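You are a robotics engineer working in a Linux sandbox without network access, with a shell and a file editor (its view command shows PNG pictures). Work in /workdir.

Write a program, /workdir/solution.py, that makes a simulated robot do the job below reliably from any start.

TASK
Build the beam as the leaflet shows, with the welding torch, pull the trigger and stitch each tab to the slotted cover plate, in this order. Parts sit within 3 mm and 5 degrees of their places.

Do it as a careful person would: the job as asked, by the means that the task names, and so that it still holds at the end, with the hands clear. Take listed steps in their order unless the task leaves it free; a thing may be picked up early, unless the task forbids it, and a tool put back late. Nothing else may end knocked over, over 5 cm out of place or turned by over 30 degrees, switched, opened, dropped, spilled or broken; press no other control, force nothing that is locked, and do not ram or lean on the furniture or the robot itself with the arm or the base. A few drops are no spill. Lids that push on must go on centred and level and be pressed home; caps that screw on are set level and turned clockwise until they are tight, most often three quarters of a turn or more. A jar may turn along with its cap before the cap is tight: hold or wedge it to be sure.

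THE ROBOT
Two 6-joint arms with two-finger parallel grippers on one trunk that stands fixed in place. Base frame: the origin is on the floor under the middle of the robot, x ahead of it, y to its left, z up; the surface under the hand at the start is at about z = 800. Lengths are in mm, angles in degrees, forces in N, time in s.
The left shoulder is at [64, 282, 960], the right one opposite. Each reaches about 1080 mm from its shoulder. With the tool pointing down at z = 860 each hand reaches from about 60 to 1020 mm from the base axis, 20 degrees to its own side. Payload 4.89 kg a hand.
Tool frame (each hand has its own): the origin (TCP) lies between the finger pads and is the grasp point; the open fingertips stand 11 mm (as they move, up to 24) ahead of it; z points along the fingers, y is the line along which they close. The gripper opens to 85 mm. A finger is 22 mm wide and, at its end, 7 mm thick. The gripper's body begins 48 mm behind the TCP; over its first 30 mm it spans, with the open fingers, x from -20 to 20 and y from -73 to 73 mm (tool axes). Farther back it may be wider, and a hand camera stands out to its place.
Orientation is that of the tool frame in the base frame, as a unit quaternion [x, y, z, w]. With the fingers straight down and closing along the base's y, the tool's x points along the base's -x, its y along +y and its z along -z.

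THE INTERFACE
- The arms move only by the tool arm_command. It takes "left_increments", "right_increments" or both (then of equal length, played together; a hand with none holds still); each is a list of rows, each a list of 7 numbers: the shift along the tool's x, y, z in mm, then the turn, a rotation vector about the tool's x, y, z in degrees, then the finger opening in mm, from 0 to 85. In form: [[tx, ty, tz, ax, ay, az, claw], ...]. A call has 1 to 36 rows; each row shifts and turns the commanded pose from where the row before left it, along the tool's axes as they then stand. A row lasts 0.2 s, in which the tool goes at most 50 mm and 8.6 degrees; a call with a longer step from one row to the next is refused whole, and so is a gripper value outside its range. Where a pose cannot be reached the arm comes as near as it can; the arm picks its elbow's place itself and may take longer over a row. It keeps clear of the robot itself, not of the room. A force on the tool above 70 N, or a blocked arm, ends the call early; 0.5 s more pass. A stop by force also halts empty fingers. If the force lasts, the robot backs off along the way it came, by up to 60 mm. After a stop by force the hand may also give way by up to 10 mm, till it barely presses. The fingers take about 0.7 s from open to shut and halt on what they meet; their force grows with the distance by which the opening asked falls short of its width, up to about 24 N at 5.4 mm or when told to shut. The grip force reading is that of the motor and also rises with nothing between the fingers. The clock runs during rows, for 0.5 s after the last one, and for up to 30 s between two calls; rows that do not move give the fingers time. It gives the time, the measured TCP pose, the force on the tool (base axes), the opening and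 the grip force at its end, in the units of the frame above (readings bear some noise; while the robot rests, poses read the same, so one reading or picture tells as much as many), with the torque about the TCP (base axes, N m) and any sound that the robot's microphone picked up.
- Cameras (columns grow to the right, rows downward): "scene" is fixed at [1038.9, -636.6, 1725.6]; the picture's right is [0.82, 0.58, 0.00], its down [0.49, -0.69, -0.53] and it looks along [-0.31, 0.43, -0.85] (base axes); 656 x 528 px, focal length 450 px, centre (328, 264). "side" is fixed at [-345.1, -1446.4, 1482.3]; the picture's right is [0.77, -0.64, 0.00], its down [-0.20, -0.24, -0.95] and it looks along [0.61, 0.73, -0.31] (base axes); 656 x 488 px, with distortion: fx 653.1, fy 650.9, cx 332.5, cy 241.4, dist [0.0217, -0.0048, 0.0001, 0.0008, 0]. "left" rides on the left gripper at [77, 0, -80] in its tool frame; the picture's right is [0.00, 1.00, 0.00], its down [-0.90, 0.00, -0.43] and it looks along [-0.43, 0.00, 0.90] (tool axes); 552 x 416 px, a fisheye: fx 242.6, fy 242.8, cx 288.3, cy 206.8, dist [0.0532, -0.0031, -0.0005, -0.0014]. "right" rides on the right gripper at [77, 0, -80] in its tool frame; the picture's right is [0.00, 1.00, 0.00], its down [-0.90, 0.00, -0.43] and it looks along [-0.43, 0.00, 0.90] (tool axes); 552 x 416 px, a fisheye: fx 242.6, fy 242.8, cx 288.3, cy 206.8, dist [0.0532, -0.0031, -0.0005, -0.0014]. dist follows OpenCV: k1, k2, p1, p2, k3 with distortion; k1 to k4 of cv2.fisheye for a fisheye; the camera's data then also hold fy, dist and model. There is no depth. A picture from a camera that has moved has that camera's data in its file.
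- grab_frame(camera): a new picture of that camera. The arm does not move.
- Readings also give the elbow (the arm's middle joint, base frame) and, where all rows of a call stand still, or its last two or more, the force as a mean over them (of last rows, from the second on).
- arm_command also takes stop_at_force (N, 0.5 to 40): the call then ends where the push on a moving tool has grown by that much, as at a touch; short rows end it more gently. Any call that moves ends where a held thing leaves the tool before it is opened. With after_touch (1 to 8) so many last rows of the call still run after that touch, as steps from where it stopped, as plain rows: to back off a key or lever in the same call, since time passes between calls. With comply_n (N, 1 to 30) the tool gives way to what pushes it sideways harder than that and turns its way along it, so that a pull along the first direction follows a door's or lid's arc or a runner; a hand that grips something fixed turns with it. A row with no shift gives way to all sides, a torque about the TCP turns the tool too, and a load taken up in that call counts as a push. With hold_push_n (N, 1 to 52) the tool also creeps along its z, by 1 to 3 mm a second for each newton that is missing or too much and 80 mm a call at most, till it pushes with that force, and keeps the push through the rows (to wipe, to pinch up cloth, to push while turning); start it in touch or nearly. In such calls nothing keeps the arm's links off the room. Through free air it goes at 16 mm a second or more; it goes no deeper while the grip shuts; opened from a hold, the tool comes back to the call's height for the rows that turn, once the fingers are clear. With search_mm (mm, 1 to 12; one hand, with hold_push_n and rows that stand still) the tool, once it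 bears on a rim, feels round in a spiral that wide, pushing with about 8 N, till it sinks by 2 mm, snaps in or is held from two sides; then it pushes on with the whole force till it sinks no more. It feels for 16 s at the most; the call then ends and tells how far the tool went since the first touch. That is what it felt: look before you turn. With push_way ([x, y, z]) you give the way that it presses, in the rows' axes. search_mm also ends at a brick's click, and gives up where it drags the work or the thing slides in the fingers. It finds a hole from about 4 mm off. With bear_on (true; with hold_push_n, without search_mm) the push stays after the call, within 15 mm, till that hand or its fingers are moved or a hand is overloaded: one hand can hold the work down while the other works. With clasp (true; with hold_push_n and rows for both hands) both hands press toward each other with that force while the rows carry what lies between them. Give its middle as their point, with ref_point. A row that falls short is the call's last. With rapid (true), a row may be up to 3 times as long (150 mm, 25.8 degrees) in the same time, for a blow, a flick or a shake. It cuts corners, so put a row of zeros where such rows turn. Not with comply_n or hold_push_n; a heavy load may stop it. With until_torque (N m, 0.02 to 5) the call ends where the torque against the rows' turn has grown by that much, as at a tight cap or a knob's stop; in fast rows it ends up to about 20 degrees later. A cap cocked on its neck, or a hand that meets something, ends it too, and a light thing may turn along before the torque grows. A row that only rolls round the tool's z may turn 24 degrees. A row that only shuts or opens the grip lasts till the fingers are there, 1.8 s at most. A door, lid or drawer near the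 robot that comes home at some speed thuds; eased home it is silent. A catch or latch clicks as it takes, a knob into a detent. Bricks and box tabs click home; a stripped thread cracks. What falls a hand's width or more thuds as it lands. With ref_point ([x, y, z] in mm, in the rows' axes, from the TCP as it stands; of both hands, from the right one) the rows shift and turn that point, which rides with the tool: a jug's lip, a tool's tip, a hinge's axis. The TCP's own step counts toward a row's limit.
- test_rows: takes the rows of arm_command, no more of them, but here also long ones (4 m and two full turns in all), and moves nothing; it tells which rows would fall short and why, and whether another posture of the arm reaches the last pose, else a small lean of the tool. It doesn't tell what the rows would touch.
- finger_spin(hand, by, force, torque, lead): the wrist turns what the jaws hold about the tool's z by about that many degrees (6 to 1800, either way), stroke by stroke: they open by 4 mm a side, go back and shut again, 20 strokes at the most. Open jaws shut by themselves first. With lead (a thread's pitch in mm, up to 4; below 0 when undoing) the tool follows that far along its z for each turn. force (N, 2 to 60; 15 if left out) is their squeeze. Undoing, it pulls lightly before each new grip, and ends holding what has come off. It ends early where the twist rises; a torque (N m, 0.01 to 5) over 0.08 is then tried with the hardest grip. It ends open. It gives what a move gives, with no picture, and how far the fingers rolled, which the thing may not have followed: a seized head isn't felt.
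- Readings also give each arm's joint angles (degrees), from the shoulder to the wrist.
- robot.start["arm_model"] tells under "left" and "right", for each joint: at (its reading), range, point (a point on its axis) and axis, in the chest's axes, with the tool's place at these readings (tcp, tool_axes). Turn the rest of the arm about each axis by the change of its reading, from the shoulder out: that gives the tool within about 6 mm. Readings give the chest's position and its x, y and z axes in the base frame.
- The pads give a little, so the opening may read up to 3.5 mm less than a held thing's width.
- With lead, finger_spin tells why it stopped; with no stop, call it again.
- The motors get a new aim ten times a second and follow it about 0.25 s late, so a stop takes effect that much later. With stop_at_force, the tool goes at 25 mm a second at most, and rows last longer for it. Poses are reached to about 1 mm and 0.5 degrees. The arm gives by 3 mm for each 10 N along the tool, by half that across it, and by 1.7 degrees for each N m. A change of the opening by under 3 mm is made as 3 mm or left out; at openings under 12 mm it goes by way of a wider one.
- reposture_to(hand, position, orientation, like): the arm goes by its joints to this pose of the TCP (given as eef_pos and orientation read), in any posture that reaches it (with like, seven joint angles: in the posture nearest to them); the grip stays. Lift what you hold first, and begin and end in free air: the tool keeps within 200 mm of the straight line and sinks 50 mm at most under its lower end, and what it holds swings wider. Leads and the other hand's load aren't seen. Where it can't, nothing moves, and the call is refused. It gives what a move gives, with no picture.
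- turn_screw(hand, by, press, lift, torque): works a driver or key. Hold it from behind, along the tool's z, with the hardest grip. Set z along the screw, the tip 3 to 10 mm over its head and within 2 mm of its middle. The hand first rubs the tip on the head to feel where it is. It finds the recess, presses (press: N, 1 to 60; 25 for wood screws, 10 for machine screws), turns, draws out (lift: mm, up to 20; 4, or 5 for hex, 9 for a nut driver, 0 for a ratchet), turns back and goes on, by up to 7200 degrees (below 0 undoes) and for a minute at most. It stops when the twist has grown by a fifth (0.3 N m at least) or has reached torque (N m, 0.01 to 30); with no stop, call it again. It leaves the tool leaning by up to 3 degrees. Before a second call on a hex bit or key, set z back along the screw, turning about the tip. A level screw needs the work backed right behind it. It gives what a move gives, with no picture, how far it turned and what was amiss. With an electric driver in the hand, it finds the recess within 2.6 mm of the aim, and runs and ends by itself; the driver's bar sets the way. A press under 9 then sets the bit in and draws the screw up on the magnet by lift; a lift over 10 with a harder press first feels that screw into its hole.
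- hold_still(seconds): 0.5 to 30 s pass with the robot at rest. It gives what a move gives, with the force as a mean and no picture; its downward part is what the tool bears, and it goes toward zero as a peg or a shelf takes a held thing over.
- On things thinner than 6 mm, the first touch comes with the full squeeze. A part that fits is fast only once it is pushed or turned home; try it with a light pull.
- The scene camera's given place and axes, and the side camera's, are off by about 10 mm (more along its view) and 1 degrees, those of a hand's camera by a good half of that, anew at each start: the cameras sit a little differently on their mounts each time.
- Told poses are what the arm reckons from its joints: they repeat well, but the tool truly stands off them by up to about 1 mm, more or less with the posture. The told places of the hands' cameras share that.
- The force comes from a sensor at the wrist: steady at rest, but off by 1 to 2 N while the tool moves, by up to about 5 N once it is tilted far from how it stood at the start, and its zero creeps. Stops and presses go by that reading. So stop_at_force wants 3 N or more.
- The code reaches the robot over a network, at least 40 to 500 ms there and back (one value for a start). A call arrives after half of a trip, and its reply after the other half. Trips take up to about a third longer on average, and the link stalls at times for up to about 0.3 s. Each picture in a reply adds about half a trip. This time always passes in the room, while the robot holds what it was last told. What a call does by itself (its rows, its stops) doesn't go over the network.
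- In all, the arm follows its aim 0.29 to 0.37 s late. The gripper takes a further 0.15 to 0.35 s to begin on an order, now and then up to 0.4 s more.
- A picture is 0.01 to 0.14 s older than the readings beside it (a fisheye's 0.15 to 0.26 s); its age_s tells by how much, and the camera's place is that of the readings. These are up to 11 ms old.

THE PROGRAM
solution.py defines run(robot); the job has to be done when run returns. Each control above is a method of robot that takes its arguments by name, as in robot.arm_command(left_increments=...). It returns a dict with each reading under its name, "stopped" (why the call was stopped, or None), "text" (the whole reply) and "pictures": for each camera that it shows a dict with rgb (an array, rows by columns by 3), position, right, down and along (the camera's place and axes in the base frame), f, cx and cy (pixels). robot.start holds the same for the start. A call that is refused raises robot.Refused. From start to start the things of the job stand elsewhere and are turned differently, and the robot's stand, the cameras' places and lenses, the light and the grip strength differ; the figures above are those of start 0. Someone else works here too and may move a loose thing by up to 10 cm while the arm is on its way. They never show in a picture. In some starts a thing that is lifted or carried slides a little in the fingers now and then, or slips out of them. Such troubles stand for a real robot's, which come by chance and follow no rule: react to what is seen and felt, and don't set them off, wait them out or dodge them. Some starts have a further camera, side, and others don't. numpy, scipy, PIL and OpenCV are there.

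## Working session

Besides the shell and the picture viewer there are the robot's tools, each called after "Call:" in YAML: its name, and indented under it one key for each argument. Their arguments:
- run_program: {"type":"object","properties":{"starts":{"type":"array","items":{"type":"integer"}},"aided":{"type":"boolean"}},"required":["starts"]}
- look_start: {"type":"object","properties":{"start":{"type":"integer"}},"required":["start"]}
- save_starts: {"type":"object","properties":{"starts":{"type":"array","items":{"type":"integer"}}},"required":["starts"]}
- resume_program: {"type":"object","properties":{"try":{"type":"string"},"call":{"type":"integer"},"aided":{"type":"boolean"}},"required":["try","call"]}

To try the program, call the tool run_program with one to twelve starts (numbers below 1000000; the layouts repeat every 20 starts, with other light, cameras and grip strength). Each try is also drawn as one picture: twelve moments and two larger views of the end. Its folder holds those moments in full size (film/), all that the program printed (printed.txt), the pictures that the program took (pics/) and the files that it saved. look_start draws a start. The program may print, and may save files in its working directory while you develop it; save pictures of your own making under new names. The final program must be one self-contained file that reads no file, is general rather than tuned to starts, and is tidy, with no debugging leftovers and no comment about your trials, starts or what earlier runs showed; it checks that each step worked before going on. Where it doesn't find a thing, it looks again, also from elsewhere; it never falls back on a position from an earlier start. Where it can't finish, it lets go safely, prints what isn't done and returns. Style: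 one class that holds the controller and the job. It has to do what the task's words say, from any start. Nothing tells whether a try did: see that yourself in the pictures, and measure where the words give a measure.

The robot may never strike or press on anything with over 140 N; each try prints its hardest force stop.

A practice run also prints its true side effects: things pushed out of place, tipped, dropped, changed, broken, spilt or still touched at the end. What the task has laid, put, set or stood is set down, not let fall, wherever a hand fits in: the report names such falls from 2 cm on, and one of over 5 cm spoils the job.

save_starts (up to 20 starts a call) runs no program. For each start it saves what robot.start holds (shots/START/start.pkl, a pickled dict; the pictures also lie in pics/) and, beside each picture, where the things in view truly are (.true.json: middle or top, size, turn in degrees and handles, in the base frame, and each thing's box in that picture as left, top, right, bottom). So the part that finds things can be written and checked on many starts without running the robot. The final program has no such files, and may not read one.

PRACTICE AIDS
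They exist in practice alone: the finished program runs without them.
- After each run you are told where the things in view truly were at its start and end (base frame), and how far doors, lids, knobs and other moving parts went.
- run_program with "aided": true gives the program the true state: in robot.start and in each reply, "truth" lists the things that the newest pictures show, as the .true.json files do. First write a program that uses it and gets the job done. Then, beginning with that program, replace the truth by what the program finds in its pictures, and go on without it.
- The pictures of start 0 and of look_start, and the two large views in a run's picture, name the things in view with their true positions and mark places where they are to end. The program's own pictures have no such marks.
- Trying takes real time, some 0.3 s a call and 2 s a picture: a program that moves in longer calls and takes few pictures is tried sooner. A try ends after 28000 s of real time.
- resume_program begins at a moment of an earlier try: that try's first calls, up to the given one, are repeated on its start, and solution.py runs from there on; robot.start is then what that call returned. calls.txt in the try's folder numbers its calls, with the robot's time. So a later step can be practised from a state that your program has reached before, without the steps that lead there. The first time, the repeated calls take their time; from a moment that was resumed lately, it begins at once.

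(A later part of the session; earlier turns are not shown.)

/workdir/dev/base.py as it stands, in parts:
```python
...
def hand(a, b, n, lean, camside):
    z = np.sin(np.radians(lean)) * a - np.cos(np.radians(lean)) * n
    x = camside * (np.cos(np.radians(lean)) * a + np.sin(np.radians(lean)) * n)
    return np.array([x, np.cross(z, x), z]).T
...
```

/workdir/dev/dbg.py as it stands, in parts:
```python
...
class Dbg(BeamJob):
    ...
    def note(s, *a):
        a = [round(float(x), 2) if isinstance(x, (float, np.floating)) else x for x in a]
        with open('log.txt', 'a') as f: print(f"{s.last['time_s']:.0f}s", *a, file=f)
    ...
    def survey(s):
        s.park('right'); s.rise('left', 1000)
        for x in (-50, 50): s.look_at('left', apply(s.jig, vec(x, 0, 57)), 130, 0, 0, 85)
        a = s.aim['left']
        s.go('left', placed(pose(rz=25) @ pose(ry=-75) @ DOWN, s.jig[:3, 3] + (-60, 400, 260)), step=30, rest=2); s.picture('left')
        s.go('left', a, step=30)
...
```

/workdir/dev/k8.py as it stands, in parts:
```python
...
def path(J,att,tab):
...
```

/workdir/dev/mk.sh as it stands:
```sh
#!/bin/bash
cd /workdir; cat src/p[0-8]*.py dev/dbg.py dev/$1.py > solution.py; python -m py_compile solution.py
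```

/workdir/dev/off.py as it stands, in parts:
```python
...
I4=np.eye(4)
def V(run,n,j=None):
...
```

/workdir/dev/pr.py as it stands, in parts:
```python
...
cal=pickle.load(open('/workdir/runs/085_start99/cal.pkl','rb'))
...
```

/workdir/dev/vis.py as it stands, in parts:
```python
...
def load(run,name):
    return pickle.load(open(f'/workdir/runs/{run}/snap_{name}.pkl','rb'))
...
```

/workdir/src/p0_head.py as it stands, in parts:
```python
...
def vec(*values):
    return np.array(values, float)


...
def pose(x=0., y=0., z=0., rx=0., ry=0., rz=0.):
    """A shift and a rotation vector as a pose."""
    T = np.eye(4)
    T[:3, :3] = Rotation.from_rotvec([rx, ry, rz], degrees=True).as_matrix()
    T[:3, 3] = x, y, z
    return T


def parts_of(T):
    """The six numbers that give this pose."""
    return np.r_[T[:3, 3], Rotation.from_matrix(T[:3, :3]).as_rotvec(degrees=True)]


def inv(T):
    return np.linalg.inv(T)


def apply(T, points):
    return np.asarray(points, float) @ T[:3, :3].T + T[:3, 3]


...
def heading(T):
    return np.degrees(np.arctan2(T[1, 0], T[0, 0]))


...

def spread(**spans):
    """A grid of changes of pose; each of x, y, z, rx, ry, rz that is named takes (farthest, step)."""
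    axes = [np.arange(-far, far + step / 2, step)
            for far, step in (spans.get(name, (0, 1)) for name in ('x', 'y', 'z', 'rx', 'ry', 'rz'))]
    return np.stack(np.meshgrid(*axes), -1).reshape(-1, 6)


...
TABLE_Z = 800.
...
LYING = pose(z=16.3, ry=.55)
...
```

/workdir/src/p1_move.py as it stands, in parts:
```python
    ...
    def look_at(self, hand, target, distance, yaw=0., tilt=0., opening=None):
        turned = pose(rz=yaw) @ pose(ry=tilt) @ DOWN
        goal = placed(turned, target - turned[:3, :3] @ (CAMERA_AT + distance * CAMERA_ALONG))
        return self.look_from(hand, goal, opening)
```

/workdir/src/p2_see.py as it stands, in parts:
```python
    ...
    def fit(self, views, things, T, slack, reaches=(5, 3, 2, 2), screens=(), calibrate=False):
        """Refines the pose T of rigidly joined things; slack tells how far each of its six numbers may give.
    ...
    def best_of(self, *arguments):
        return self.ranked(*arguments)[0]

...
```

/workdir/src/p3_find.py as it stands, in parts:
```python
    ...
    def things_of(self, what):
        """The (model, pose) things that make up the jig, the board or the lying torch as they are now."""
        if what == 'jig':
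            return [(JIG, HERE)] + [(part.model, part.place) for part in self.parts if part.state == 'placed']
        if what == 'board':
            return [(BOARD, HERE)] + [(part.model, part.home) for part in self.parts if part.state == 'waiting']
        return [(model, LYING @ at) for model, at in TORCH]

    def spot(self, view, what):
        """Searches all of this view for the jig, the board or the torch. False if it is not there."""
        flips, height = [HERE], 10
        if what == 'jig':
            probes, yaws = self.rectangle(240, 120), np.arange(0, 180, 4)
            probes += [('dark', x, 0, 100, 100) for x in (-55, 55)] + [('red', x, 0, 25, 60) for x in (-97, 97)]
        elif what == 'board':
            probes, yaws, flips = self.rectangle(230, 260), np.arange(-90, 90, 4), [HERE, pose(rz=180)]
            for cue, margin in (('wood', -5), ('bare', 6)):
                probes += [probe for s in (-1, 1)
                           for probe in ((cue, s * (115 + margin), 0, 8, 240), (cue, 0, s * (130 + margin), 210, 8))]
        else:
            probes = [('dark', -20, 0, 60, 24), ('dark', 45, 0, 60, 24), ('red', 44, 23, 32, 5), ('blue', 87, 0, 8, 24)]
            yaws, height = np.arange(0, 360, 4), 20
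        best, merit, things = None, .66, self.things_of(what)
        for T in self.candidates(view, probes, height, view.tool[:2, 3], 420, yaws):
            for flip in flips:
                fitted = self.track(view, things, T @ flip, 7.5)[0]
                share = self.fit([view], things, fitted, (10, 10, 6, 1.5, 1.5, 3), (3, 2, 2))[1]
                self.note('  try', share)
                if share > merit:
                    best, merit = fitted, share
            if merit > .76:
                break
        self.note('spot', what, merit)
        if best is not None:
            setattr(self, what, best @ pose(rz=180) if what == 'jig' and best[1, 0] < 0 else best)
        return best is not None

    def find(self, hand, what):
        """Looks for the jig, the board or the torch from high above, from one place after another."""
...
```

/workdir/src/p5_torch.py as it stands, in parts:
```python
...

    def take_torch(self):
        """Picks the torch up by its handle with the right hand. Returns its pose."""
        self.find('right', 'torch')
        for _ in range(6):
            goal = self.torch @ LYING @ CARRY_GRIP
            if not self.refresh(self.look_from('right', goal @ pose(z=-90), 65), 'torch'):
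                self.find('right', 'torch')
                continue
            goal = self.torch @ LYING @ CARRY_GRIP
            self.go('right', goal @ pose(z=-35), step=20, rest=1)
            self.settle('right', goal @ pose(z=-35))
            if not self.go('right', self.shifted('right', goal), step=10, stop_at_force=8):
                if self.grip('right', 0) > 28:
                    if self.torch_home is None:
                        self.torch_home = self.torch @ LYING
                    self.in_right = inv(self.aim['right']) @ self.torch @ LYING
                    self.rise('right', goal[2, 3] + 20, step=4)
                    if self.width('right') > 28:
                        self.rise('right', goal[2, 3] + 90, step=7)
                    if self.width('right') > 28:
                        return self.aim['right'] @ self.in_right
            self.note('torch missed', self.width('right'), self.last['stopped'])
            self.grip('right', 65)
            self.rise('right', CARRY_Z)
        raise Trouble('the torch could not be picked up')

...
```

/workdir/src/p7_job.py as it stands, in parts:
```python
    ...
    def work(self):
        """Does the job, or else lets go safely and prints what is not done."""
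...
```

```bash
cd /workdir; cp -r src src_bak_084; python - <<'E'
p='src/p0_head.py'; s=open(p).read()
s=s.replace("def spread(**spans):",'''def propped(pitch, roll=0.):
    """How a lying torch is moved when its nozzle rests on something and only its rear end on the table."""
    return pose(-110, 0, 16) @ pose(ry=-pitch) @ pose(rx=roll) @ pose(110, 0, -16)


def spread(**spans):''')
open(p,'w').write(s)
p='src/p3_find.py'; s=open(p).read()
s=s.replace("""            yaws, height = np.arange(0, 360, 4), 20
""","""            yaws, height = np.arange(0, 360, 4), 20
            if self.torch_home is not None:
                flips += [propped(pitch) for pitch in (5, 9, 13)]
""")
open(p,'w').write(s)
p='src/p5_torch.py'; s=open(p).read()
s=s.replace('''    def take_torch(self):
        """Picks the torch up by its handle with the right hand. Returns its pose."""
        self.find('right', 'torch')
''','''    def find_torch(self):
        """Looks for the torch. Once handled it may have fallen onto something, so its lean is measured too."""
        self.find('right', 'torch')
        if self.torch_home is not None:
            views = [self.look_at('right', apply(self.torch, vec(along, 0, 20)), 260, yaw, tilt, 85)
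                     for along, yaw, tilt in ((0, 0, 0), (130, 0, -25), (60, 60, 0))]
            things, flat = self.things_of('torch'), pose(*self.torch[:2, 3], TABLE_Z, rz=heading(self.torch))
            shifts = spread(x=(21, 3), y=(21, 3), rz=(6, 2))
            guesses = [self.best_of(views, things, flat @ propped(pitch, roll), shifts, 2)
                       for pitch in range(0, 17, 4) for roll in range(-40, 41, 20)]
            T, share = max((self.fit(views, things, T, (8,) * 6) for T in guesses), key=lambda fit: fit[1])
            self.note('fallen', parts_of(inv(flat) @ T), share, apply(T @ LYING, (44.5, 22.7, 0)))
            if share > .62:
                self.torch = T

    def take_torch(self):
        """Picks the torch up by its handle with the right hand. Returns its pose."""
        self.find_torch()
''')
s=s.replace("""'torch'):
                self.find('right', 'torch')
                continue""","""'torch'):
                self.find_torch()
                continue""")
open(p,'w').write(s)
E
cat > dev/r99.py <<'E'
def run(robot):
    j = Dbg(robot); cal = pickle.load(open('/workdir/runs/085_start99/cal.pkl', 'rb'))
    j.mount, j.jig, j.board = cal['mount'], cal['jig'], cal['board']
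    j.torch = cal['torch']; j.torch_home = j.torch @ LYING; j.open_tabs.remove(75); j.struck = {75.: .3}
    for p in j.parts: p.state = 'placed'
    j.build = lambda: None
    j.work(); j.survey()
E
dev/mk.sh r99; cd dev; cat > pr2.py <<'E'
from off import *
import os
for d in sorted(glob.glob('/workdir/runs/07[145]*')):
    name=os.path.basename(d)
    if not os.path.exists(d+'/log.txt'): continue
    n=[int(l.split()[2]) for l in open(d+'/log.txt') if ' pic ' in l and 'torch_is_back' in l]
    if not n: continue
    j,v=V(name,n[0]); j.torch_home=I4; o=[]; j.note=lambda *a: o.append(round(a[-1],2))
    t=time.time(); j.spot(v,'torch'); print(name,o,parts_of(j.torch)[2:5],round(time.time()-t,1))
E
python pr2.py; sed -i 's/^j.note=lambda \*a: a\[0\]==.spot. and print(\*a)/j.note=lambda *a: a[0]=="spot" and print(*a); j.torch_home=I4/' pr.py; python pr.py | head -12
```

```text
071_start53 [0.81, 0.66, 0.46, 0.48, 0.81] [800.   0.   0.] 10.7
071_start54 [0.72, 0.62, 0.48, 0.43, 0.24, 0.3, 0.37, 0.34, 0.34, 0.38, 0.38, 0.37, 0.0, 0.0, 0.0, 0.0, 0.38, 0.29, 0.52, 0.06, 0.33, 0.22, 0.52, 0.32, 0.33, 0.4, 0.44, 0.34, 0.0, 0.0, 0.0, 0.0, 0.72] [800.   0.   0.] 12.2
071_start55 [0.78, 0.74, 0.55, 0.4, 0.78] [800.   0.   0.] 10.1
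071_start56 [0.72, 0.65, 0.47, 0.44, 0.39, 0.34, 0.34, 0.39, 0.23, 0.3, 0.33, 0.35, 0.0, 0.0, 0.0, 0.0, 0.3, 0.33, 0.25, 0.19, 0.0, 0.0, 0.0, 0.0, 0.0, 0.0, 0.0, 0.0, 0.41, 0.32, 0.0, 0.0, 0.72] [800.   0.   0.] 11.0
071_start57 [0.75, 0.71, 0.54, 0.48, 0.3, 0.25, 0.32, 0.31, 0.37, 0.39, 0.39, 0.39, 0.0, 0.0, 0.0, 0.0, 0.0, 0.0, 0.0, 0.0, 0.37, 0.66, 0.35, 0.61, 0.0, 0.0, 0.0, 0.0, 0.4, 0.62, 0.37, 0.23, 0.75] [800.   0.   0.] 12.5
071_start58 [0.93, 0.65, 0.49, 0.48, 0.93] [800.   0.   0.] 9.3
071_start59 [0.83, 0.61, 0.51, 0.44, 0.83] [800.   0.   0.] 9.6
071_start60 [0.89, 0.59, 0.45, 0.46, 0.89] [800.   0.   0.] 11.7
074_start71 [0.75, 0.67, 0.47, 0.46, 0.25, 0.32, 0.35, 0.31, 0.38, 0.36, 0.34, 0.36, 0.0, 0.0, 0.0, 0.0, 0.41, 0.0, 0.0, 0.0, 0.0, 0.0, 0.0, 0.0, 0.23, 0.34, 0.3, 0.51, 0.23, 0.32, 0.51, 0.32, 0.75] [800.   0.   0.] 14.1
074_start72 [0.78, 0.67, 0.48, 0.38, 0.78] [800.   0.   0.] 11.7
074_start73 [0.96, 0.66, 0.44, 0.46, 0.96] [800.   0.   0.] 12.1
074_start74 [0.9, 0.64, 0.48, 0.45, 0.9] [800.   0.   0.] 11.3
074_start75 [0.8, 0.58, 0.5, 0.4, 0.8] [800.   0.   0.] 11.7
074_start76 [0.76, 0.66, 0.5, 0.48, 0.32, 0.35, 0.38, 0.37, 0.41, 0.33, 0.41, 0.46, 0.0, 0.0, 0.0, 0.0, 0.36, 0.68, 0.77, 0.0, 0.77] [816.21  -8.1   -6.56] 11.9
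074_start77 [0.79, 0.62, 0.45, 0.46, 0.79] [800.   0.   0.] 11.0
074_start78 [0.81, 0.67, 0.52, 0.46, 0.81] [800.   0.   0.] 10.6
074_start79 [0.75, 0.69, 0.45, 0.45, 0.28, 0.31, 0.31, 0.27, 0.4, 0.31, 0.36, 0.37, 0.28, 0.26, 0.36, 0.42, 0.29, 0.23, 0.48, 0.36, 0.64, 0.0, 0.0, 0.0, 0.28, 0.44, 0.32, 0.0, 0.48, 0.45, 0.43, 0.45, 0.75] [800.   0.   0.] 12.8
074_start80 [0.89, 0.62, 0.49, 0.42, 0.89] [800.   0.   0.] 10.4
074_start81 [0.78, 0.6, 0.48, 0.48, 0.78] [800.   0.   0.] 11.6
074_start82 [0.81, 0.59, 0.47, 0.48, 0.81] [800.   0.   0.] 11.4
075_start80 [0.85, 0.55, 0.46, 0.41, 0.85] [800.   0.   0.] 9.6
075_start84 [0.75, 0.5, 0.46, 0.4, 0.33, 0.26, 0.27, 0.33, 0.25, 0.22, 0.35, 0.28, 0.0, 0.0, 0.0, 0.0, 0.23, 0.46, 0.71, 0.51, 0.0, 0.0, 0.0, 0.0, 0.35, 0.24, 0.0, 0.0, 0.0, 0.0, 0.0, 0.0, 0.75] [800.   0.   0.] 12.9
075_start85 [0.77, 0.63, 0.54, 0.47, 0.77] [800.   0.   0.] 10.8
075_start92 [0.8, 0.63, 0.5, 0.38, 0.8] [800.   0.   0.] 11.1
075_start95 [0.86, 0.71, 0.55, 0.41, 0.86] [800.   0.   0.] 11.5
spot torch 0.9318181818181818
312 [ 688.06 -336.86  816.56    8.28   -6.05  100.09]
spot torch 0.9315789473684211
314 [ 687.73 -334.92  815.69    8.28   -6.05  100.1 ]
spot torch 0.8526785714285714
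317 [ 688.39 -336.41  818.25    7.84   -6.62  100.12]
spot torch 0.9704142011834319
319 [ 688.51 -336.42  816.51    7.82   -6.67  100.66]
spot torch 0.9419642857142857
325 [ 688.01 -336.6   817.25    7.85   -6.6    99.89]
spot torch 0.8862559241706162
327 [ 688.89 -335.23  816.08    7.84   -6.61  100.06]
```

Call:
resume_program:
  try: "084_start99"
  call: 266

```text
start 99: the program ran to its end; ended at 1558 s after 388 calls; force stops 0; side effects: none; picture: runs/086_start99/film.png
truly, at the start (base frame, mm): long notched rail middle [615.0, 297.0, 829.0], turned 0.0 degrees; long notched rail middle [615.0, 257.0, 829.0], turned 0.0 degrees; short cross rib middle [534.0, 187.0, 831.0], turned -90.0 degrees; short cross rib middle [588.0, 187.0, 831.0], turned -90.0 degrees; short cross rib middle [642.0, 187.0, 831.0], turned -90.0 degrees; short cross rib middle [696.0, 187.0, 831.0], turned -90.0 degrees; slotted cover plate middle [615.0, 91.0, 827.0], turned 0.0 degrees; welding torch middle [745.0, -241.0, 814.0], turned -144.0 degrees; welding magnet middle [555.0, 376.0, 808.0], turned 10.0 degrees; beam parts board middle [615.0, 185.0, 812.0], turned -90.0 degrees; beam jig middle [585.0, -85.0, 813.0], turned -90.0 degrees; steel test coupon middle [550.0, -285.0, 803.0], turned -86.0 degrees; gas test button middle [733.0, 562.0, 985.0], slid to -0.0 (shut 0.0, open 4.0); magnetic earth clamp middle [545.0, 515.0, 831.0], turned -90.0 degrees; gas nozzle middle [720.0, -67.0, 813.0], turned -144.0 degrees; steel test coupon middle [696.0, -307.0, 803.0], turned -82.0 degrees
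truly, at the end (base frame, mm): long notched rail middle [565.0, -85.0, 832.0], turned -90.0 degrees; long notched rail middle [605.0, -86.0, 832.0], turned -90.0 degrees; short cross rib middle [585.0, -160.0, 834.0], turned -1.0 degrees; short cross rib middle [585.0, -111.0, 834.0], turned 0.0 degrees; short cross rib middle [585.0, -60.0, 834.0], turned 0.0 degrees; short cross rib middle [585.0, -11.0, 834.0], turned 0.0 degrees; slotted cover plate middle [585.0, -85.0, 854.0], turned -90.0 degrees; welding torch middle [657.0, -125.0, 825.0], turned -140.0 degrees; beam jig middle [585.0, -85.0, 813.0], turned -90.0 degrees; gas nozzle middle [622.0, 48.0, 828.0], turned -140.0 degrees; torch trigger middle [678.0, -200.0, 823.0], slid to -0.0 (shut 0.0, open 4.0); beam parts board middle [615.0, 185.0, 812.0], turned -90.0 degrees; steel test coupon middle [550.0, -285.0, 803.0], turned -86.0 degrees; wire brush middle [545.0, -552.0, 820.0], turned 114.0 degrees; steel test coupon middle [704.0, -307.0, 803.0], turned -86.0 degrees; leaflet middle [874.0, 162.0, 933.0], turned -87.0 degrees
truly, parts that move: gas test button slides from 0 (shut) to 4 (open) mm: -0 at the start, -0 to -0 on the way, -0 at the end; torch trigger slides from 0 (shut) to 4 (open) mm: -0 at the start, -0 to 4 on the way, -0 at the end; current dial turns from 0 (shut) to 200 (open) degrees: 100 at the start, 100 to 100 on the way, 100 at the end; trigger mode dial turns from 0 (shut) to 70 (open) degrees: 0 at the start, 0 to 0 on the way, 0 at the end
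Stitching was broken off: the torch could not be guided: stopped in row 1 (right hand): the held thing left the tool; the commanded pose is now the measured one.
Stitching was broken off: the torch slipped out of a hand.
The torch is set down: the torch slipped out of the left hand.
Stitching was broken off: the torch slipped out of a hand.
The torch is set down: the torch slipped out of the left hand.
Stitching was broken off: the torch slipped out of the left hand.
The torch is set down: the torch slipped out of the left hand.
Stitching was broken off: the torch could not be guided: stopped in row 19 (right hand): the held thing left the tool; the commanded pose is now the measured one.
The torch is set down: the nozzle is not where the hands should have it.
Stopped because the torch could not be worked; tabs still to be stitched: 2; the torch may not be back in its place.
```

```bash
cd /workdir/runs/086_start99; grep -E '^[0-9]+s' log.txt | grep -v -E ' pic |  try |refresh| lag ' | cut -c1-190
```

```text
534s SYNC right [ 0.53  1.7  -3.39 -0.23 -0.46  0.12] [ 0.33  1.8  -3.29 -0.23 -0.35  0.12]
534s spot torch 0.97
554s fallen [ 0.79 -0.01 14.95  4.97 -8.51  0.56] 0.89 [ 659.3  -298.83  839.13]
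592s watch [-1.87  1.46 -0.23 -1.31  2.8   1.51] 0.85
592s    ypr [10.22 -5.81  0.74] H [ 722.1  -254.9   915.01] tip [575.95  40.14 946.02]
601s watch [ 0.65 -0.37 -0.93 -2.28 -1.09 -0.64] 0.72
601s    ypr [10.21 -4.72  3.1 ] H [ 722.04 -254.78  915.97] tip [575.91  41.14 937.19]
617s SYNC left [ 0.55  0.63 -1.82 -0.08 -0.17  0.04] [ 0.42  0.49 -1.86 -0.08 -0.17  0.04]
617s watch [1.06 0.2  0.79 1.36 0.41 0.45] 0.78
617s    ypr [10.14 -5.14  1.66] H [ 721.83 -253.48  915.65] tip [576.01  42.23 941.45]
647s wire [ 0.42 -0.67  0.33  0.01 -0.38 -2.33] 0.99 elev -14.12 [-0.3, -2.3, -0.5] [-0.4, 0.3, 0.8] -0.61 17.2 84.6
647s watch [-0.11  0.2  -0.76  2.46 -0.89 -0.15] 0.86
647s    ypr [  8.33 -16.39  -3.58] H [ 703.44 -247.92  865.24] tip [569.17  38.93 960.39]
656s wire [ 0.38 -0.61  0.1   2.47 -0.62 -2.38] 0.96 elev -14.32 [-0.5, -2.5, -0.4] [0.0, 0.3, -0.2] -0.62 17.2 84.6
656s watch [-0.13  0.13 -1.12  3.53 -1.42 -0.08] 0.79
656s    ypr [  8.45 -14.78  -6.77] H [ 703.87 -249.03  869.57] tip [569.25  38.85 961.06]
670s MOVE None ['heard: click'] ['stitch_tabs', 'regrip', 'grip', 'go']
670s regrip 40.6 15.8 [-0.1, 0.4, 0.0]
675s wire [ 0.2  -0.7  -0.95  5.93 -0.18  0.45] 0.92 elev 1.47 [0.0, -1.4, 1.0] [-0.6, 1.0, -9.5] -0.39 16.0 39.8
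679s wire [ 0.3  -0.67 -0.33  5.94 -0.69  0.7 ] 0.92 elev 16.35 [-2.9, 0.2, 5.3] [3.3, -0.4, -15.1] -0.48 15.6 38.6
683s wire [ 0.27 -0.75 -0.11  5.94 -1.34  1.05] 0.9 elev 30.56 [-6.1, 3.7, 6.5] [7.4, -4.5, -16.7] -0.34 15.6 39.4
686s wire [ 0.27 -0.72  0.27  5.94 -1.98  1.08] 0.88 elev 43.82 [-8.2, 6.1, 5.8] [9.7, -7.9, -16.9] -0.21 15.6 39.4
686s wire [ 0.28 -0.72  0.3   5.94 -1.96  1.08] 0.88 elev 43.83 [-8.2, 6.1, 5.8] [9.7, -7.9, -16.9] -0.21 15.6 39.4
686s work [0.54 0.06 0.01] 0.95
686s tip [ 80.54   4.22 101.8 ]
691s wire [ 0.38 -0.79  0.61  5.93 -1.66  1.41] 0.96 elev 44.11 [-10.1, 6.5, 5.9] [12.4, -7.2, -16.5] -0.24 15.6 39.4
691s work [ 0.22 -0.13 -0.06] 0.83
691s tip [22.27 37.73 74.68]
691s in sight 1.0
691s covered 25.0 False [0.32 0.34 0.36 0.38] [1.17 1.3  1.33 1.44]
693s wire [ 0.33 -0.69  0.47  5.94 -1.79  1.32] 0.97 elev 43.97 [-9.4, 5.6, 5.8] [10.9, -7.0, -16.4] -0.21 15.6 39.4
693s work [ 0.07 -0.09  0.11] 0.97
693s tip [25.23 12.71 67.19]
708s wire [ 0.69 -0.83  2.82  5.99 -7.28  2.19] 0.95 elev 38.26 [-8.9, 7.5, 5.1] [12.0, -8.6, -15.8] -0.21 15.2 39.8
708s work [0.26 0.16 0.02] 0.77
708s tip [29.65 42.24 83.56]
708s in sight 1.0
708s covered 25.0 True [0.3  0.33 0.35 0.66] [0.63 1.28 1.38 1.7 ]
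730s wire [  2.85   1.85 -11.06   6.06  -2.55  -3.34] 0.57 elev -15.9 [-0.2, -4.1, -4.9] [-0.1, 0.4, -0.1] -0.47 17.2 85.0
730s wire [  9.86   0.36 -13.16  -0.13  19.18  -5.51] 0.58 elev 5.02 [-0.2, -4.1, -4.9] [-0.1, 0.4, -0.1] -0.47 17.2 85.0
730s wire [ 13.6   -1.23 -18.35   6.34  -1.86  -1.71] 0.91 elev -15.03 [-0.2, -4.1, -4.9] [-0.1, 0.4, -0.1] -0.47 17.2 85.0
730s watch [ 1.08  0.5   4.6  -7.42  4.92 -0.19] 0.9
730s    ypr [  8.22 -14.42   1.89] H [ 694.11 -239.54  869.16] tip [559.51  52.77 945.36]
750s wire [ 14.47  -1.24 -14.35  -1.01   2.88  -1.68] 0.97 elev -10.4 [0.0, -3.2, -4.8] [-0.6, 0.7, 0.5] -0.5 17.2 85.0
750s watch [ 0.05 -0.03  0.63 -0.38  0.58  0.03] 0.89
750s    ypr [  8.31 -14.48   2.54] H [ 694.49 -239.13  869.2 ] tip [559.42  53.14 944.72]
759s regrip 35.5 19.7 [-1.2, 0.8, 0.4]
769s SYNC left [ 2.11 -1.    1.55  0.15  0.27 -1.11] [ 2.1  -0.86  1.55  0.15  0.27 -1.11]
773s watch [-0.41  0.18 -0.18 -0.25  1.07  1.02] 0.88
773s    ypr [ 7.26 -4.07 -0.09] H [ 695.85 -246.16  914.82] tip [565.04  56.72 937.52]
788s set down [ 0.37 -0.08 -1.21  0.45  0.47 -0.04] [-0.7, 1.2, -4.9]
798s spot torch 0.84
817s fallen [ 0.47 -0.22  0.54 -1.83  0.31 -0.93] 0.81 [ 760.08 -317.22  815.45]
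857s watch [-2.21  0.18  3.16 -2.24  3.89  1.04] 0.83
857s    ypr [10.47 -6.92  1.76] H [ 721.08 -253.84  911.84] tip [573.75  40.11 947.32]
868s watch [ 0.73 -0.45 -1.51 -2.29 -1.56 -0.57] 0.75
868s    ypr [10.34 -5.36  4.11] H [ 720.96 -253.96  913.31] tip [574.26  41.53 936.46]
876s watch [ 1.14  0.41  0.51  1.82 -0.18  0.38] 0.84
876s    ypr [10.44 -5.18  2.26] H [ 720.87 -252.74  913.22] tip [573.54  42.28 938.3 ]
898s wire [ 0.47 -0.65  0.37  0.01 -0.35 -2.25] 0.96 elev -13.83 [0.2, -2.6, -2.4] [-0.6, 0.4, -0.2] -0.59 16.8 85.0
898s watch [-0.13  0.14 -0.7   1.89 -0.9  -0.1 ] 0.85
898s    ypr [  8.25 -16.49  -2.97] H [ 703.   -247.46  865.53] tip [569.03  39.67 960.27]
904s wire [ 0.47 -0.64  0.44  1.91 -0.31 -2.32] 0.9 elev -13.72 [0.3, -2.8, -2.6] [-0.1, 0.2, -0.2] -0.59 16.8 85.0
904s watch [-0.09  0.03 -0.76  0.81 -0.88 -0.02] 0.79
904s    ypr [  8.26 -15.81  -3.61] H [ 703.14 -248.18  868.14] tip [569.07  39.76 960.26]
917s MOVE None ['heard: click'] ['stitch_tabs', 'regrip', 'grip', 'go']
917s regrip 41.0 14.5 [-1.0, 1.3, -0.3]
922s wire [ 0.27 -0.73 -0.65  2.7  -0.1   0.61] 0.92 elev 1.72 [0.3, 0.1, 2.2] [-0.5, -0.6, -10.7] -0.43 16.0 40.2
926s wire [ 0.45 -0.64 -0.09  2.7  -0.97  0.77] 0.94 elev 15.82 [-3.8, 2.8, 4.4] [4.4, -3.3, -14.9] -0.4 16.0 38.6
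930s wire [ 0.54 -0.73  0.3   2.71 -1.9   0.93] 0.87 elev 30.09 [-5.9, 5.2, 5.4] [7.5, -6.2, -16.2] -0.41 15.6 39.4
934s wire [ 0.72 -0.67  0.72  2.78 -7.16  1.26] 0.84 elev 38.69 [-8.4, 9.0, 5.0] [10.3, -10.9, -16.0] -0.25 15.6 39.8
934s wire [ 0.71 -0.68  0.78  2.78 -7.08  1.27] 0.89 elev 38.77 [-8.4, 9.0, 5.0] [10.3, -10.9, -16.0] -0.25 15.6 39.8
934s work [ 0.08  0.13 -0.01] 0.96
934s tip [ 85.12   7.42 109.02]
940s wire [ 1.29 -0.76  2.89  2.76 -9.3   1.96] 0.9 elev 36.3 [-8.1, 8.8, 3.7] [9.9, -9.5, -13.9] -0.22 15.2 39.4
940s work [0.31 0.15 0.02] 0.75
940s tip [26.11 40.38 78.32]
940s in sight 1.0
940s covered 25.0 True [0.32 0.32 0.35 0.63] [0.64 1.15 1.43 1.49]
942s wire [  1.37  -0.75   3.37   2.8  -10.37   1.73] 0.92 elev 35.28 [-8.3, 7.6, 4.2] [8.7, -8.5, -14.0] -0.21 15.2 39.8
942s work [-0.09 -0.29 -0.09] 0.95
942s tip [26.11 13.61 68.9 ]
942s steepen 5.72
946s wire [  1.35  -0.75   4.     2.8  -11.05   1.75] 0.95 elev 40.25 [-9.1, 8.3, 3.3] [10.1, -10.1, -13.7] -0.15 15.2 40.2
946s work [ 0.03  0.03 -0.03] 0.92
946s tip [27.02 13.84 69.14]
948s wire [  1.36  -0.74   3.88   2.81 -11.34   1.75] 0.94 elev 40.07 [-9.1, 8.9, 3.6] [10.4, -10.4, -13.6] -0.22 15.2 40.2
948s work [-0.32  0.12  0.  ] 0.93
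948s tip [24.98 12.65 66.72]
962s wire [  1.56  -0.77   4.38   2.8  -12.45   2.  ] 0.99 elev 38.97 [-8.7, 8.6, 4.2] [11.1, -10.3, -14.8] -0.15 15.2 40.2
962s work [ 0.65 -0.01  0.03] 0.84
962s tip [23.4  39.4  76.69]
962s in sight 1.0
962s covered 25.0 True [0.87 0.96 1.12 1.48] [1.2  1.3  1.51 2.3 ]
981s MOVE stopped in row 6 (left hand): the held thing left the tool; the commanded pose is now the measured one ['heard: thud'] ['weld', 'stitch_tabs', 'swing_back', 'carry']
1000s spot torch 0.8
1019s fallen [-2.47  0.58  3.33  6.95 -2.88  0.93] 0.69 [ 678.81 -207.13  824.08]
1055s watch [-1.22  0.49  0.23 -1.31  3.85  1.3 ] 0.86
1055s    ypr [10.43 -6.87  0.8 ] H [ 720.98 -254.22  914.93] tip [573.87  39.68 951.65]
1066s watch [ 1.59 -0.19 -1.4  -0.97 -1.96 -0.21] 0.82
1066s    ypr [10.33 -4.91  1.78] H [ 720.8  -253.55  916.55] tip [574.01  41.8  940.89]
1076s watch [-0.11 -0.41  0.64 -1.46  0.77 -0.22] 0.85
1076s    ypr [10.2  -5.68  3.24] H [ 720.61 -253.36  916.01] tip [574.6   42.2  942.34]
1098s wire [ 0.42 -0.57  0.77  0.05 -0.75 -2.98] 0.96 elev -14.21 [0.3, -2.5, 0.3] [-0.5, 0.6, -0.3] -0.59 17.2 85.0
1098s watch [-0.09  0.08 -0.6   1.62 -0.71 -0.06] 0.79
1098s    ypr [  8.05 -16.61  -3.13] H [ 702.8  -247.99  865.35] tip [569.88  39.34 960.97]
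1108s wire [ 0.39 -0.62  0.78  1.67 -0.79 -2.94] 0.94 elev -14.2 [0.3, -2.5, 0.2] [-0.2, 0.5, -0.6] -0.56 17.2 85.0
1108s watch [-0.03  0.05 -0.63  1.12 -0.65 -0.04] 0.85
1108s    ypr [  8.13 -15.86  -3.95] H [ 703.32 -248.49  867.91] tip [569.95  39.52 960.84]
1121s MOVE None ['heard: click'] ['stitch_tabs', 'regrip', 'grip', 'go']
1121s regrip 41.0 14.2 [-0.8, 1.2, -0.7]
1126s wire [ 0.08 -0.69  0.08  2.71 -0.24  0.75] 0.9 elev 2.02 [0.9, -1.7, 3.2] [-1.5, 1.3, -12.4] -0.42 15.6 39.8
1130s wire [ 0.12 -0.64  0.51  2.72 -1.23  0.89] 0.92 elev 16.14 [-2.4, -0.5, 6.0] [2.7, 1.0, -16.0] -0.45 15.6 38.6
1134s wire [ 0.05 -0.75  0.66  2.72 -1.96  1.38] 0.89 elev 30.32 [-5.1, 2.7, 6.6] [6.7, -3.0, -17.4] -0.41 15.6 39.4
1137s wire [ 0.15 -0.67  2.34  2.83 -9.39  1.78] 0.89 elev 36.48 [-7.0, 6.3, 5.9] [8.0, -7.9, -16.3] -0.25 15.2 39.4
1137s wire [ 0.12 -0.67  2.7   2.83 -9.45  1.79] 0.94 elev 36.41 [-7.0, 6.3, 5.9] [8.0, -7.9, -16.3] -0.25 15.2 39.4
1137s work [0.6  0.41 0.02] 0.96
1137s tip [ 88.01   9.14 112.48]
1161s MOVE stopped in row 5 (left hand): the held thing left the tool; the commanded pose is now the measured one [] ['weld', 'stitch_tabs', 'swing_back', 'carry']
1178s spot torch 0.77
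1197s fallen [-0.2  -2.02  5.47 -7.15 -0.39  1.29] 0.7 [ 682.62 -212.15  818.63]
1234s watch [-1.68  0.3   4.38  1.05 -0.59  3.36] 0.92
1234s    ypr [ 9.03 -2.36 -2.02] H [ 720.51 -254.13  910.24] tip [580.37  44.97 926.56]
1245s watch [ 0.58 -0.08 -0.71 -0.05 -1.    0.07] 0.83
1245s    ypr [ 8.99 -1.36 -1.99] H [ 720.44 -253.94  910.96] tip [580.49  45.5  921.68]
1254s watch [0.82 0.04 0.6  0.59 0.49 0.23] 0.86
1254s    ypr [ 8.89 -1.85 -2.62] H [ 720.23 -252.94  910.68] tip [580.84  46.62 925.1 ]
1268s wire [ 0.48 -0.67 -0.01  0.01 -0.66 -2.58] 0.95 elev -14.39 [0.8, -2.0, -5.4] [-0.6, 0.6, -0.4] -0.53 17.2 85.0
1268s watch [-0.24  0.29 -1.07  3.02 -1.05 -0.19] 0.86
1268s    ypr [  8.15 -16.3   -4.42] H [ 703.26 -248.34  865.06] tip [570.    38.72 961.02]
1274s wire [ 0.42 -0.65 -0.22  3.02 -1.   -2.65] 0.96 elev -14.68 [0.6, -2.0, -5.4] [-0.3, 0.6, -0.5] -0.56 17.2 85.0
1274s watch [-0.1   0.34 -1.99  4.33 -2.18 -0.19] 0.79
1274s    ypr [  8.2  -14.72  -8.68] H [ 703.24 -249.31  868.26] tip [570.39  38.54 962.38]
1287s MOVE None ['heard: click'] ['stitch_tabs', 'regrip', 'grip', 'go']
1287s regrip 40.6 14.9 [-0.5, 0.5, -1.0]
1292s wire [ 0.29 -0.71 -1.14  7.27  0.23  0.72] 0.95 elev 2.01 [1.2, -1.9, 1.2] [-1.8, 2.0, -10.8] -0.42 16.0 39.4
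1296s wire [ 0.42 -0.71 -0.55  7.28 -0.79  0.85] 0.94 elev 16.4 [-2.5, -0.7, 4.5] [3.6, 0.8, -15.5] -0.48 15.6 39.4
1300s wire [ 0.34 -0.74 -0.06  7.28 -1.84  1.25] 0.93 elev 30.2 [-5.0, 1.6, 5.9] [6.2, -2.3, -17.8] -0.36 15.6 39.4
1304s wire [ 0.39 -0.67  0.67  7.31 -7.35  1.9 ] 0.9 elev 38.56 [-7.9, 5.6, 6.0] [9.1, -7.7, -18.1] -0.23 15.6 39.8
1304s wire [ 0.37 -0.7   0.74  7.31 -7.31  1.94] 0.89 elev 38.59 [-7.9, 5.6, 6.0] [9.1, -7.7, -18.1] -0.23 15.6 39.8
1304s work [0.07 0.32 0.04] 0.96
1304s tip [ 86.13   8.67 109.61]
1310s wire [ 0.68 -0.75  2.35  7.3  -7.49  2.18] 0.92 elev 38.14 [-7.6, 8.0, 3.5] [10.0, -8.2, -15.1] -0.15 15.2 39.4
1310s work [ 0.14 -0.01 -0.11] 0.81
1310s tip [-25.63  38.76  75.62]
1310s in sight 1.0
1310s covered -25.0 False [0.31 0.33 0.34 0.38] [0.97 1.31 1.41 1.53]
1313s wire [ 0.78 -0.75  2.54  7.31 -8.88  2.31] 0.94 elev 36.7 [-8.6, 8.2, 3.8] [8.9, -8.4, -14.1] -0.17 15.2 39.4
1313s work [ 0.29 -0.41  0.07] 0.98
1313s tip [-22.86  13.34  68.65]
1313s steepen 4.3
1316s wire [  0.79  -0.74   3.     7.36 -11.15   2.22] 0.96 elev 38.8 [-8.7, 7.6, 3.6] [9.8, -8.6, -14.6] -0.15 15.2 39.8
1316s work [0.16 0.15 0.06] 0.98
1316s tip [-22.27  13.99  71.18]
1318s wire [  0.86  -0.77   2.77   7.35 -11.61   2.36] 0.96 elev 38.32 [-8.5, 7.3, 3.8] [9.5, -8.4, -14.8] -0.17 15.2 39.8
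1318s work [-0.25 -0.17 -0.1 ] 0.95
1318s tip [-24.72  13.3   66.57]
1350s spot torch 0.98
1369s fallen [ 0.84  0.37 18.92  1.48 -8.39  0.3 ] 0.96 [ 646.77 -352.34  841.69]
1404s watch [-1.2  -0.71  1.73 -0.99  2.75  0.96] 0.87
1404s    ypr [10.83 -5.76  0.62] H [ 720.06 -254.46  913.35] tip [570.76  39.   944.26]
1413s watch [ 1.08 -0.08 -1.22  0.74 -1.91  0.47] 0.83
1413s    ypr [10.57 -3.86 -0.23] H [ 719.82 -254.19  914.62] tip [571.74  40.72 936.36]
1418s watch [ 0.26 -0.13  0.03 -0.56  0.32 -0.1 ] 0.83
1418s    ypr [10.52 -4.18  0.33] H [ 719.72 -253.9   914.72] tip [571.89  41.06 937.34]
1440s wire [ 0.3  -0.6   1.62  0.04 -0.23 -2.4 ] 0.92 elev -13.92 [0.5, -1.9, -5.6] [-0.9, 0.9, -0.3] -0.54 16.8 84.6
1440s watch [-0.17  0.1  -0.75  1.29 -0.96 -0.06] 0.87
1440s    ypr [  8.2  -16.68  -2.98] H [ 703.94 -248.97  865.76] tip [570.28  37.96 961.55]
1445s wire [ 0.32 -0.6   1.62  1.33 -0.16 -2.44] 0.96 elev -13.83 [0.6, -2.1, -5.9] [-0.4, 0.9, -0.6] -0.55 17.2 84.6
1445s watch [-0.25  0.12 -1.76  4.05 -2.15 -0.01] 0.82
1445s    ypr [  8.31 -15.05  -6.81] H [ 704.35 -250.07  869.47] tip [570.51  37.7  962.45]
1459s MOVE None ['heard: click'] ['stitch_tabs', 'regrip', 'grip', 'go']
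1459s regrip 40.6 14.8 [-0.6, 1.1, -1.0]
1464s wire [ 0.06 -0.69  0.81  5.32  0.57  0.9 ] 0.94 elev 2.51 [0.6, -1.5, 2.1] [-1.2, 2.1, -11.7] -0.5 15.6 39.8
1468s wire [ 0.15 -0.6   1.04  5.33 -0.5   0.99] 0.93 elev 16.74 [-1.8, -1.1, 4.9] [2.7, 1.4, -16.0] -0.45 15.6 39.4
1472s wire [-0.01 -0.7   1.26  5.33 -1.41  1.08] 0.94 elev 30.58 [-4.8, 1.4, 6.9] [6.2, -1.9, -18.0] -0.34 15.6 39.4
1475s wire [ 0.08 -0.64  3.33  5.4  -9.62  1.74] 0.92 elev 36.25 [-6.3, 6.8, 5.1] [7.9, -8.0, -16.5] -0.32 15.2 39.8
1475s wire [  0.09  -0.66   3.19   5.4  -10.18   1.84] 0.92 elev 35.68 [-6.3, 6.8, 5.1] [7.9, -8.0, -16.5] -0.32 15.2 39.8
1475s work [0.08 0.11 0.02] 0.96
1475s tip [ 90.82  10.28 113.01]
1501s wire [ -0.47   1.89 -10.87   5.76  -1.58  -5.05] 0.53 elev -15.29 [1.4, -3.3, -5.5] [-0.7, 0.8, -0.2] -0.42 17.6 85.0
1501s wire [ 4.04  1.79 -8.86 -0.02  2.73 -5.38] 0.58 elev -11.34 [1.4, -3.3, -5.5] [-0.7, 0.8, -0.2] -0.42 17.6 85.0
1501s wire [  2.57   0.63 -17.14   5.93  -3.1   -4.46] 0.54 elev -16.73 [1.4, -3.3, -5.5] [-0.7, 0.8, -0.2] -0.42 17.6 85.0
1514s MOVE stopped in row 4 (left hand): the held thing left the tool; the commanded pose is now the measured one ['heard: thud'] ['work', 'weld', 'let_go', 'go']
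1527s set down [-2.65  0.18 -6.97 -0.1  -0.23  1.  ] [0.6, -0.5, 1.1]
1547s SYNC left [ 0.41  0.4   1.05 -0.11 -0.12 -1.03] [ 0.5   0.2   1.05 -0.11 -0.12 -1.03]
```

View /workdir/runs/086_start99/film.png

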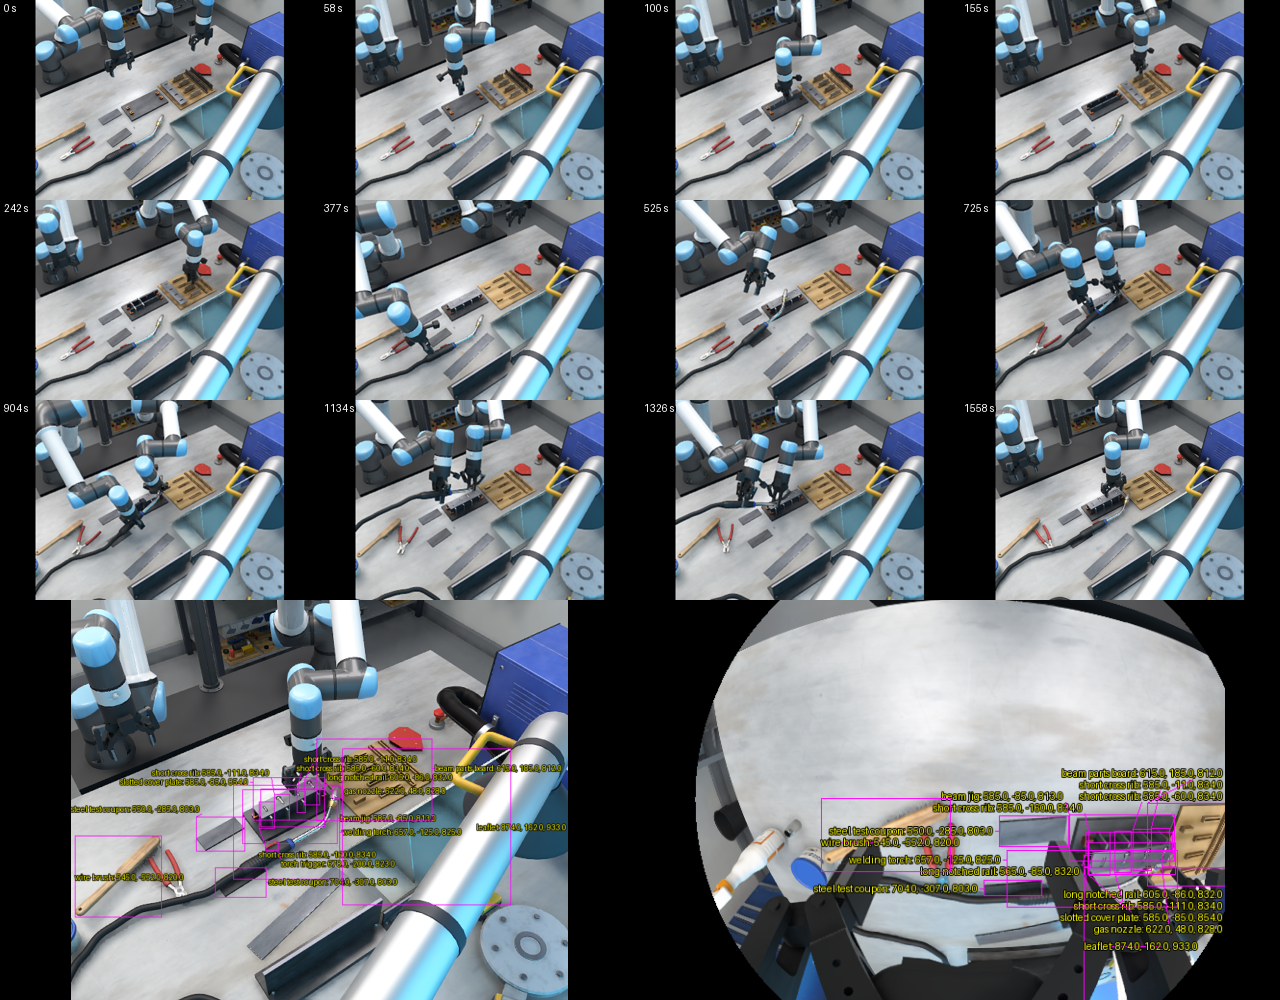

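```bash
cd /workdir; grep -n "note('wire'\|note('regrip'" src/*.py; cd dev; cat > gs.py <<'E'
import glob,os,pickle,re,sys,numpy as np
np.set_printoptions(suppress=True,precision=1,linewidth=200)
rows=[]
for d in sorted(sum([glob.glob(f'/workdir/runs/{r}*') for r in sys.argv[1:]],[])):
    if not os.path.exists(d+'/log.txt'): continue
    n=None; W=[]; F=None
    for l in open(d+'/log.txt'):
        w=l.split()
        if len(w)>2 and w[1]=='pic': n=int(w[2])
        if len(w)>2 and w[1]=='wire':
            x=[float(t) for t in re.findall(r'-?\d+\.?\d*',l[l.index('['):])]
            if x[7]>28 and x[6]>.72:
                W.append(x)
                if F is None:
                    last=pickle.load(open(f'{d}/v{n:03d}.pkl','rb'))['last']; F=last['left_finger_force'],last['right_finger_force'],last['right_torque'],last['left_torque']
    if W:
        W=np.array(W); rows.append((F[1],os.path.basename(d),F[0],'z',W[[1,-1],2],'ry',W[[1,-1],4],'L',W[1,8:11],'R',W[1,11:14],'w',W[-1,-1], 'jig',pickle.load(open(f'{d}/v{n:03d}.pkl','rb'))['jig'][:2,3].round(-1)))
for r in sorted(rows,key=lambda r:r[0]): print(*r)
E
python gs.py 069 071 074 075 086
```

```text
src/p5_torch.py:32:            self.note('wire', parts_of(inv(view.tool @ inv(NECK_GRIP) @ NECK) @ found), share, 'elev', np.degrees(np.arcsin(-found[2, 0])), self.last['left_force'], self.last['right_force'], self.last['left_torque'][2], self.width('left'), self.width('right'))
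src/p5_torch.py:130:        self.note('regrip', self.width('right'), self.last['right_finger_force'], self.last['right_force'])
14.4 075_start80 29.8 z [0.9 2. ] ry [-4.2 -6.9] L [-6.6  7.6  5.6] R [ 11.   -5.4 -17.9] w 40.8 jig [ 630. -190.]
15.1 075_start85 36.7 z [ 2.4 12.9] ry [ -6.9 -10.2] L [-9.6  7.6  2. ] R [ 10.6  -8.9 -18.5] w 40.3 jig [ 680. -190.]
16.0 075_start95 42.0 z [1.3 2.7] ry [-0.7 -1.5] L [-9.9  5.5  3.5] R [ 11.3  -5.6 -14.2] w 43.2 jig [ 730. -140.]
16.4 069_start50 28.4 z [1.2 2.1] ry [-4.  -4.8] L [-9.9  3.4  2.7] R [ 12.2  -8.3 -19.9] w 40.8 jig [590. -90.]
16.4 074_start77 32.8 z [ 5.7 10.7] ry [ -5.5 -11.1] L [-9.9  8.   3.8] R [ 11.6  -5.7 -14.8] w 40.4 jig [590. -40.]
16.4 074_start80 29.8 z [0.7 0. ] ry [-3.9 -4.2] L [-7.1  8.   5. ] R [ 11.7  -6.3 -16.8] w 41.3 jig [ 630. -190.]
16.5 071_start58 23.3 z [-0.1  6.9] ry [-5.1 -8.8] L [-8.8  6.7  2.1] R [ 11.   -9.1 -16.3] w 38.9 jig [ 580. -140.]
16.7 069_start46 33.9 z [0.2 0.6] ry [ 0.1 -1.7] L [-8.2  2.5  7.6] R [  9.5  -2.9 -18. ] w 41.3 jig [580. -40.]
16.8 074_start79 32.9 z [0.4 6.3] ry [-1.2 -4.8] L [-8.   4.2  5.5] R [ 10.6  -4.7 -19.4] w 42.0 jig [590. -90.]
16.9 074_start71 32.0 z [1.  1.6] ry [-1.  -1.3] L [-9.3  5.   5.2] R [  9.6  -1.8 -18.4] w 41.7 jig [630. -80.]
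17.0 074_start78 39.0 z [1.8 2.4] ry [-5.5 -6.4] L [-9.4  4.5  6. ] R [ 12.8  -3.9 -17.7] w 41.0 jig [ 590. -140.]
17.3 069_start49 30.9 z [1.1 1.3] ry [-5.5 -7.2] L [-9.5  3.7  6.6] R [ 11.7  -6.6 -16.9] w 40.7 jig [640. -90.]
17.5 074_start81 33.5 z [1.2 2.2] ry [-5.3 -5.2] L [-10.2  12.6   3.1] R [ 13.2 -11.2 -16.7] w 40.9 jig [590. -90.]
17.6 075_start84 34.0 z [-1.7  0.3] ry [1.8 2.5] L [-6.9  2.7  5.4] R [  7.6  -3.1 -18. ] w 42.8 jig [690. -40.]
18.1 071_start55 29.3 z [-1.1  7. ] ry [-4.9 -7.9] L [-8.1  8.2  4. ] R [ 10.4  -5.3 -15.3] w 40.8 jig [ 730. -130.]
18.2 074_start75 33.5 z [0.2 2. ] ry [1.2 0.1] L [-5.   7.4  4.4] R [  6.7  -6.5 -18. ] w 42.8 jig [ 740. -140.]
18.6 074_start72 21.9 z [-4.7 -2. ] ry [-4.9 -8.5] L [-7.2  4.5  7.7] R [  5.7  -4.  -19.8] w 39.6 jig [690.  10.]
18.8 074_start73 37.4 z [1.4 2.7] ry [ 0.2 -0.8] L [-7.7  4.7  4.1] R [ 10.1  -4.7 -16.3] w 43.2 jig [590. -80.]
18.8 074_start76 37.0 z [1.4 3.7] ry [-1.9  0.2] L [-8.7  3.6  3.9] R [ 12.3  -7.9 -19.7] w 42.4 jig [630. -30.]
19.1 086_start99 19.9 z [0.3 3.2] ry [ -2.  -10.2] L [-8.2  6.1  5.8] R [  9.7  -7.9 -16.9] w 39.8 jig [580. -80.]
19.4 069_start52 39.9 z [-0.9 -0.3] ry [-3.2 -4. ] L [-7.7  7.5  4.8] R [ 12.4  -5.3 -17.1] w 41.6 jig [680.  10.]
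19.4 071_start60 37.7 z [2.6 2.4] ry [ 1.5 -1.5] L [-8.   5.6  4.2] R [  7.6  -2.3 -18.5] w 43.1 jig [ 630. -190.]
19.8 071_start54 22.0 z [0.2 2.2] ry [-3.4 -5.1] L [-7.6  5.   6.6] R [ 10.1  -4.3 -17.3] w 38.8 jig [ 640. -130.]
20.1 071_start53 38.1 z [-0.3  1.4] ry [-4.6 -6. ] L [-10.1   9.9   4.5] R [ 12.9  -6.2 -15.3] w 41.3 jig [590. -90.]
20.9 069_start45 39.4 z [1.9 2.9] ry [-4.7 -5.3] L [-6.  11.3  1.9] R [ 14.4 -10.5 -14.5] w 41.2 jig [ 680. -180.]
21.4 069_start47 39.4 z [1.5 2.1] ry [-6.3 -7.7] L [-10.3   2.6   4.8] R [ 11.2   0.1 -19. ] w 40.8 jig [ 640. -140.]
21.5 071_start56 24.9 z [0.1 3.2] ry [-3.4 -8.5] L [-8.6  6.4  4.7] R [ 10.7  -1.5 -17.7] w 39.6 jig [640. -40.]
21.7 071_start57 39.8 z [1.6 2.3] ry [ 0.1 -1. ] L [-5.3  3.2  6. ] R [  9.1  -4.  -20.9] w 43.5 jig [590. -40.]
22.1 075_start92 39.4 z [1.6 3.5] ry [0.6 0.8] L [-5.7  7.8  2.2] R [ 10.5  -8.7 -14.9] w 42.8 jig [680.  20.]
22.2 071_start59 40.6 z [0.3 1.7] ry [1.  0.5] L [-8.1  4.2  5.1] R [ 12.9  -4.6 -19.4] w 43.2 jig [590. -90.]
23.7 069_start48 41.8 z [0.  2.1] ry [-4.2 -5.5] L [-8.8  5.9  3.7] R [ 10.7  -9.5 -17. ] w 41.6 jig [ 590. -140.]
23.7 069_start51 41.7 z [0.2 1.4] ry [-4.9 -5.1] L [-8.6  3.3  4.9] R [ 11.2  -3.4 -19.4] w 42.0 jig [630. -90.]
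24.3 074_start82 29.2 z [1.8 3. ] ry [-3.6 -2.8] L [-10.1   5.6   2.9] R [ 12.8  -5.5 -16.4] w 39.3 jig [ 590. -140.]
27.9 074_start74 29.7 z [-0.1  1.2] ry [-6.2 -6.5] L [-6.   6.4  5.2] R [  4.4  -6.8 -15.1] w 39.5 jig [ 640. -130.]
```

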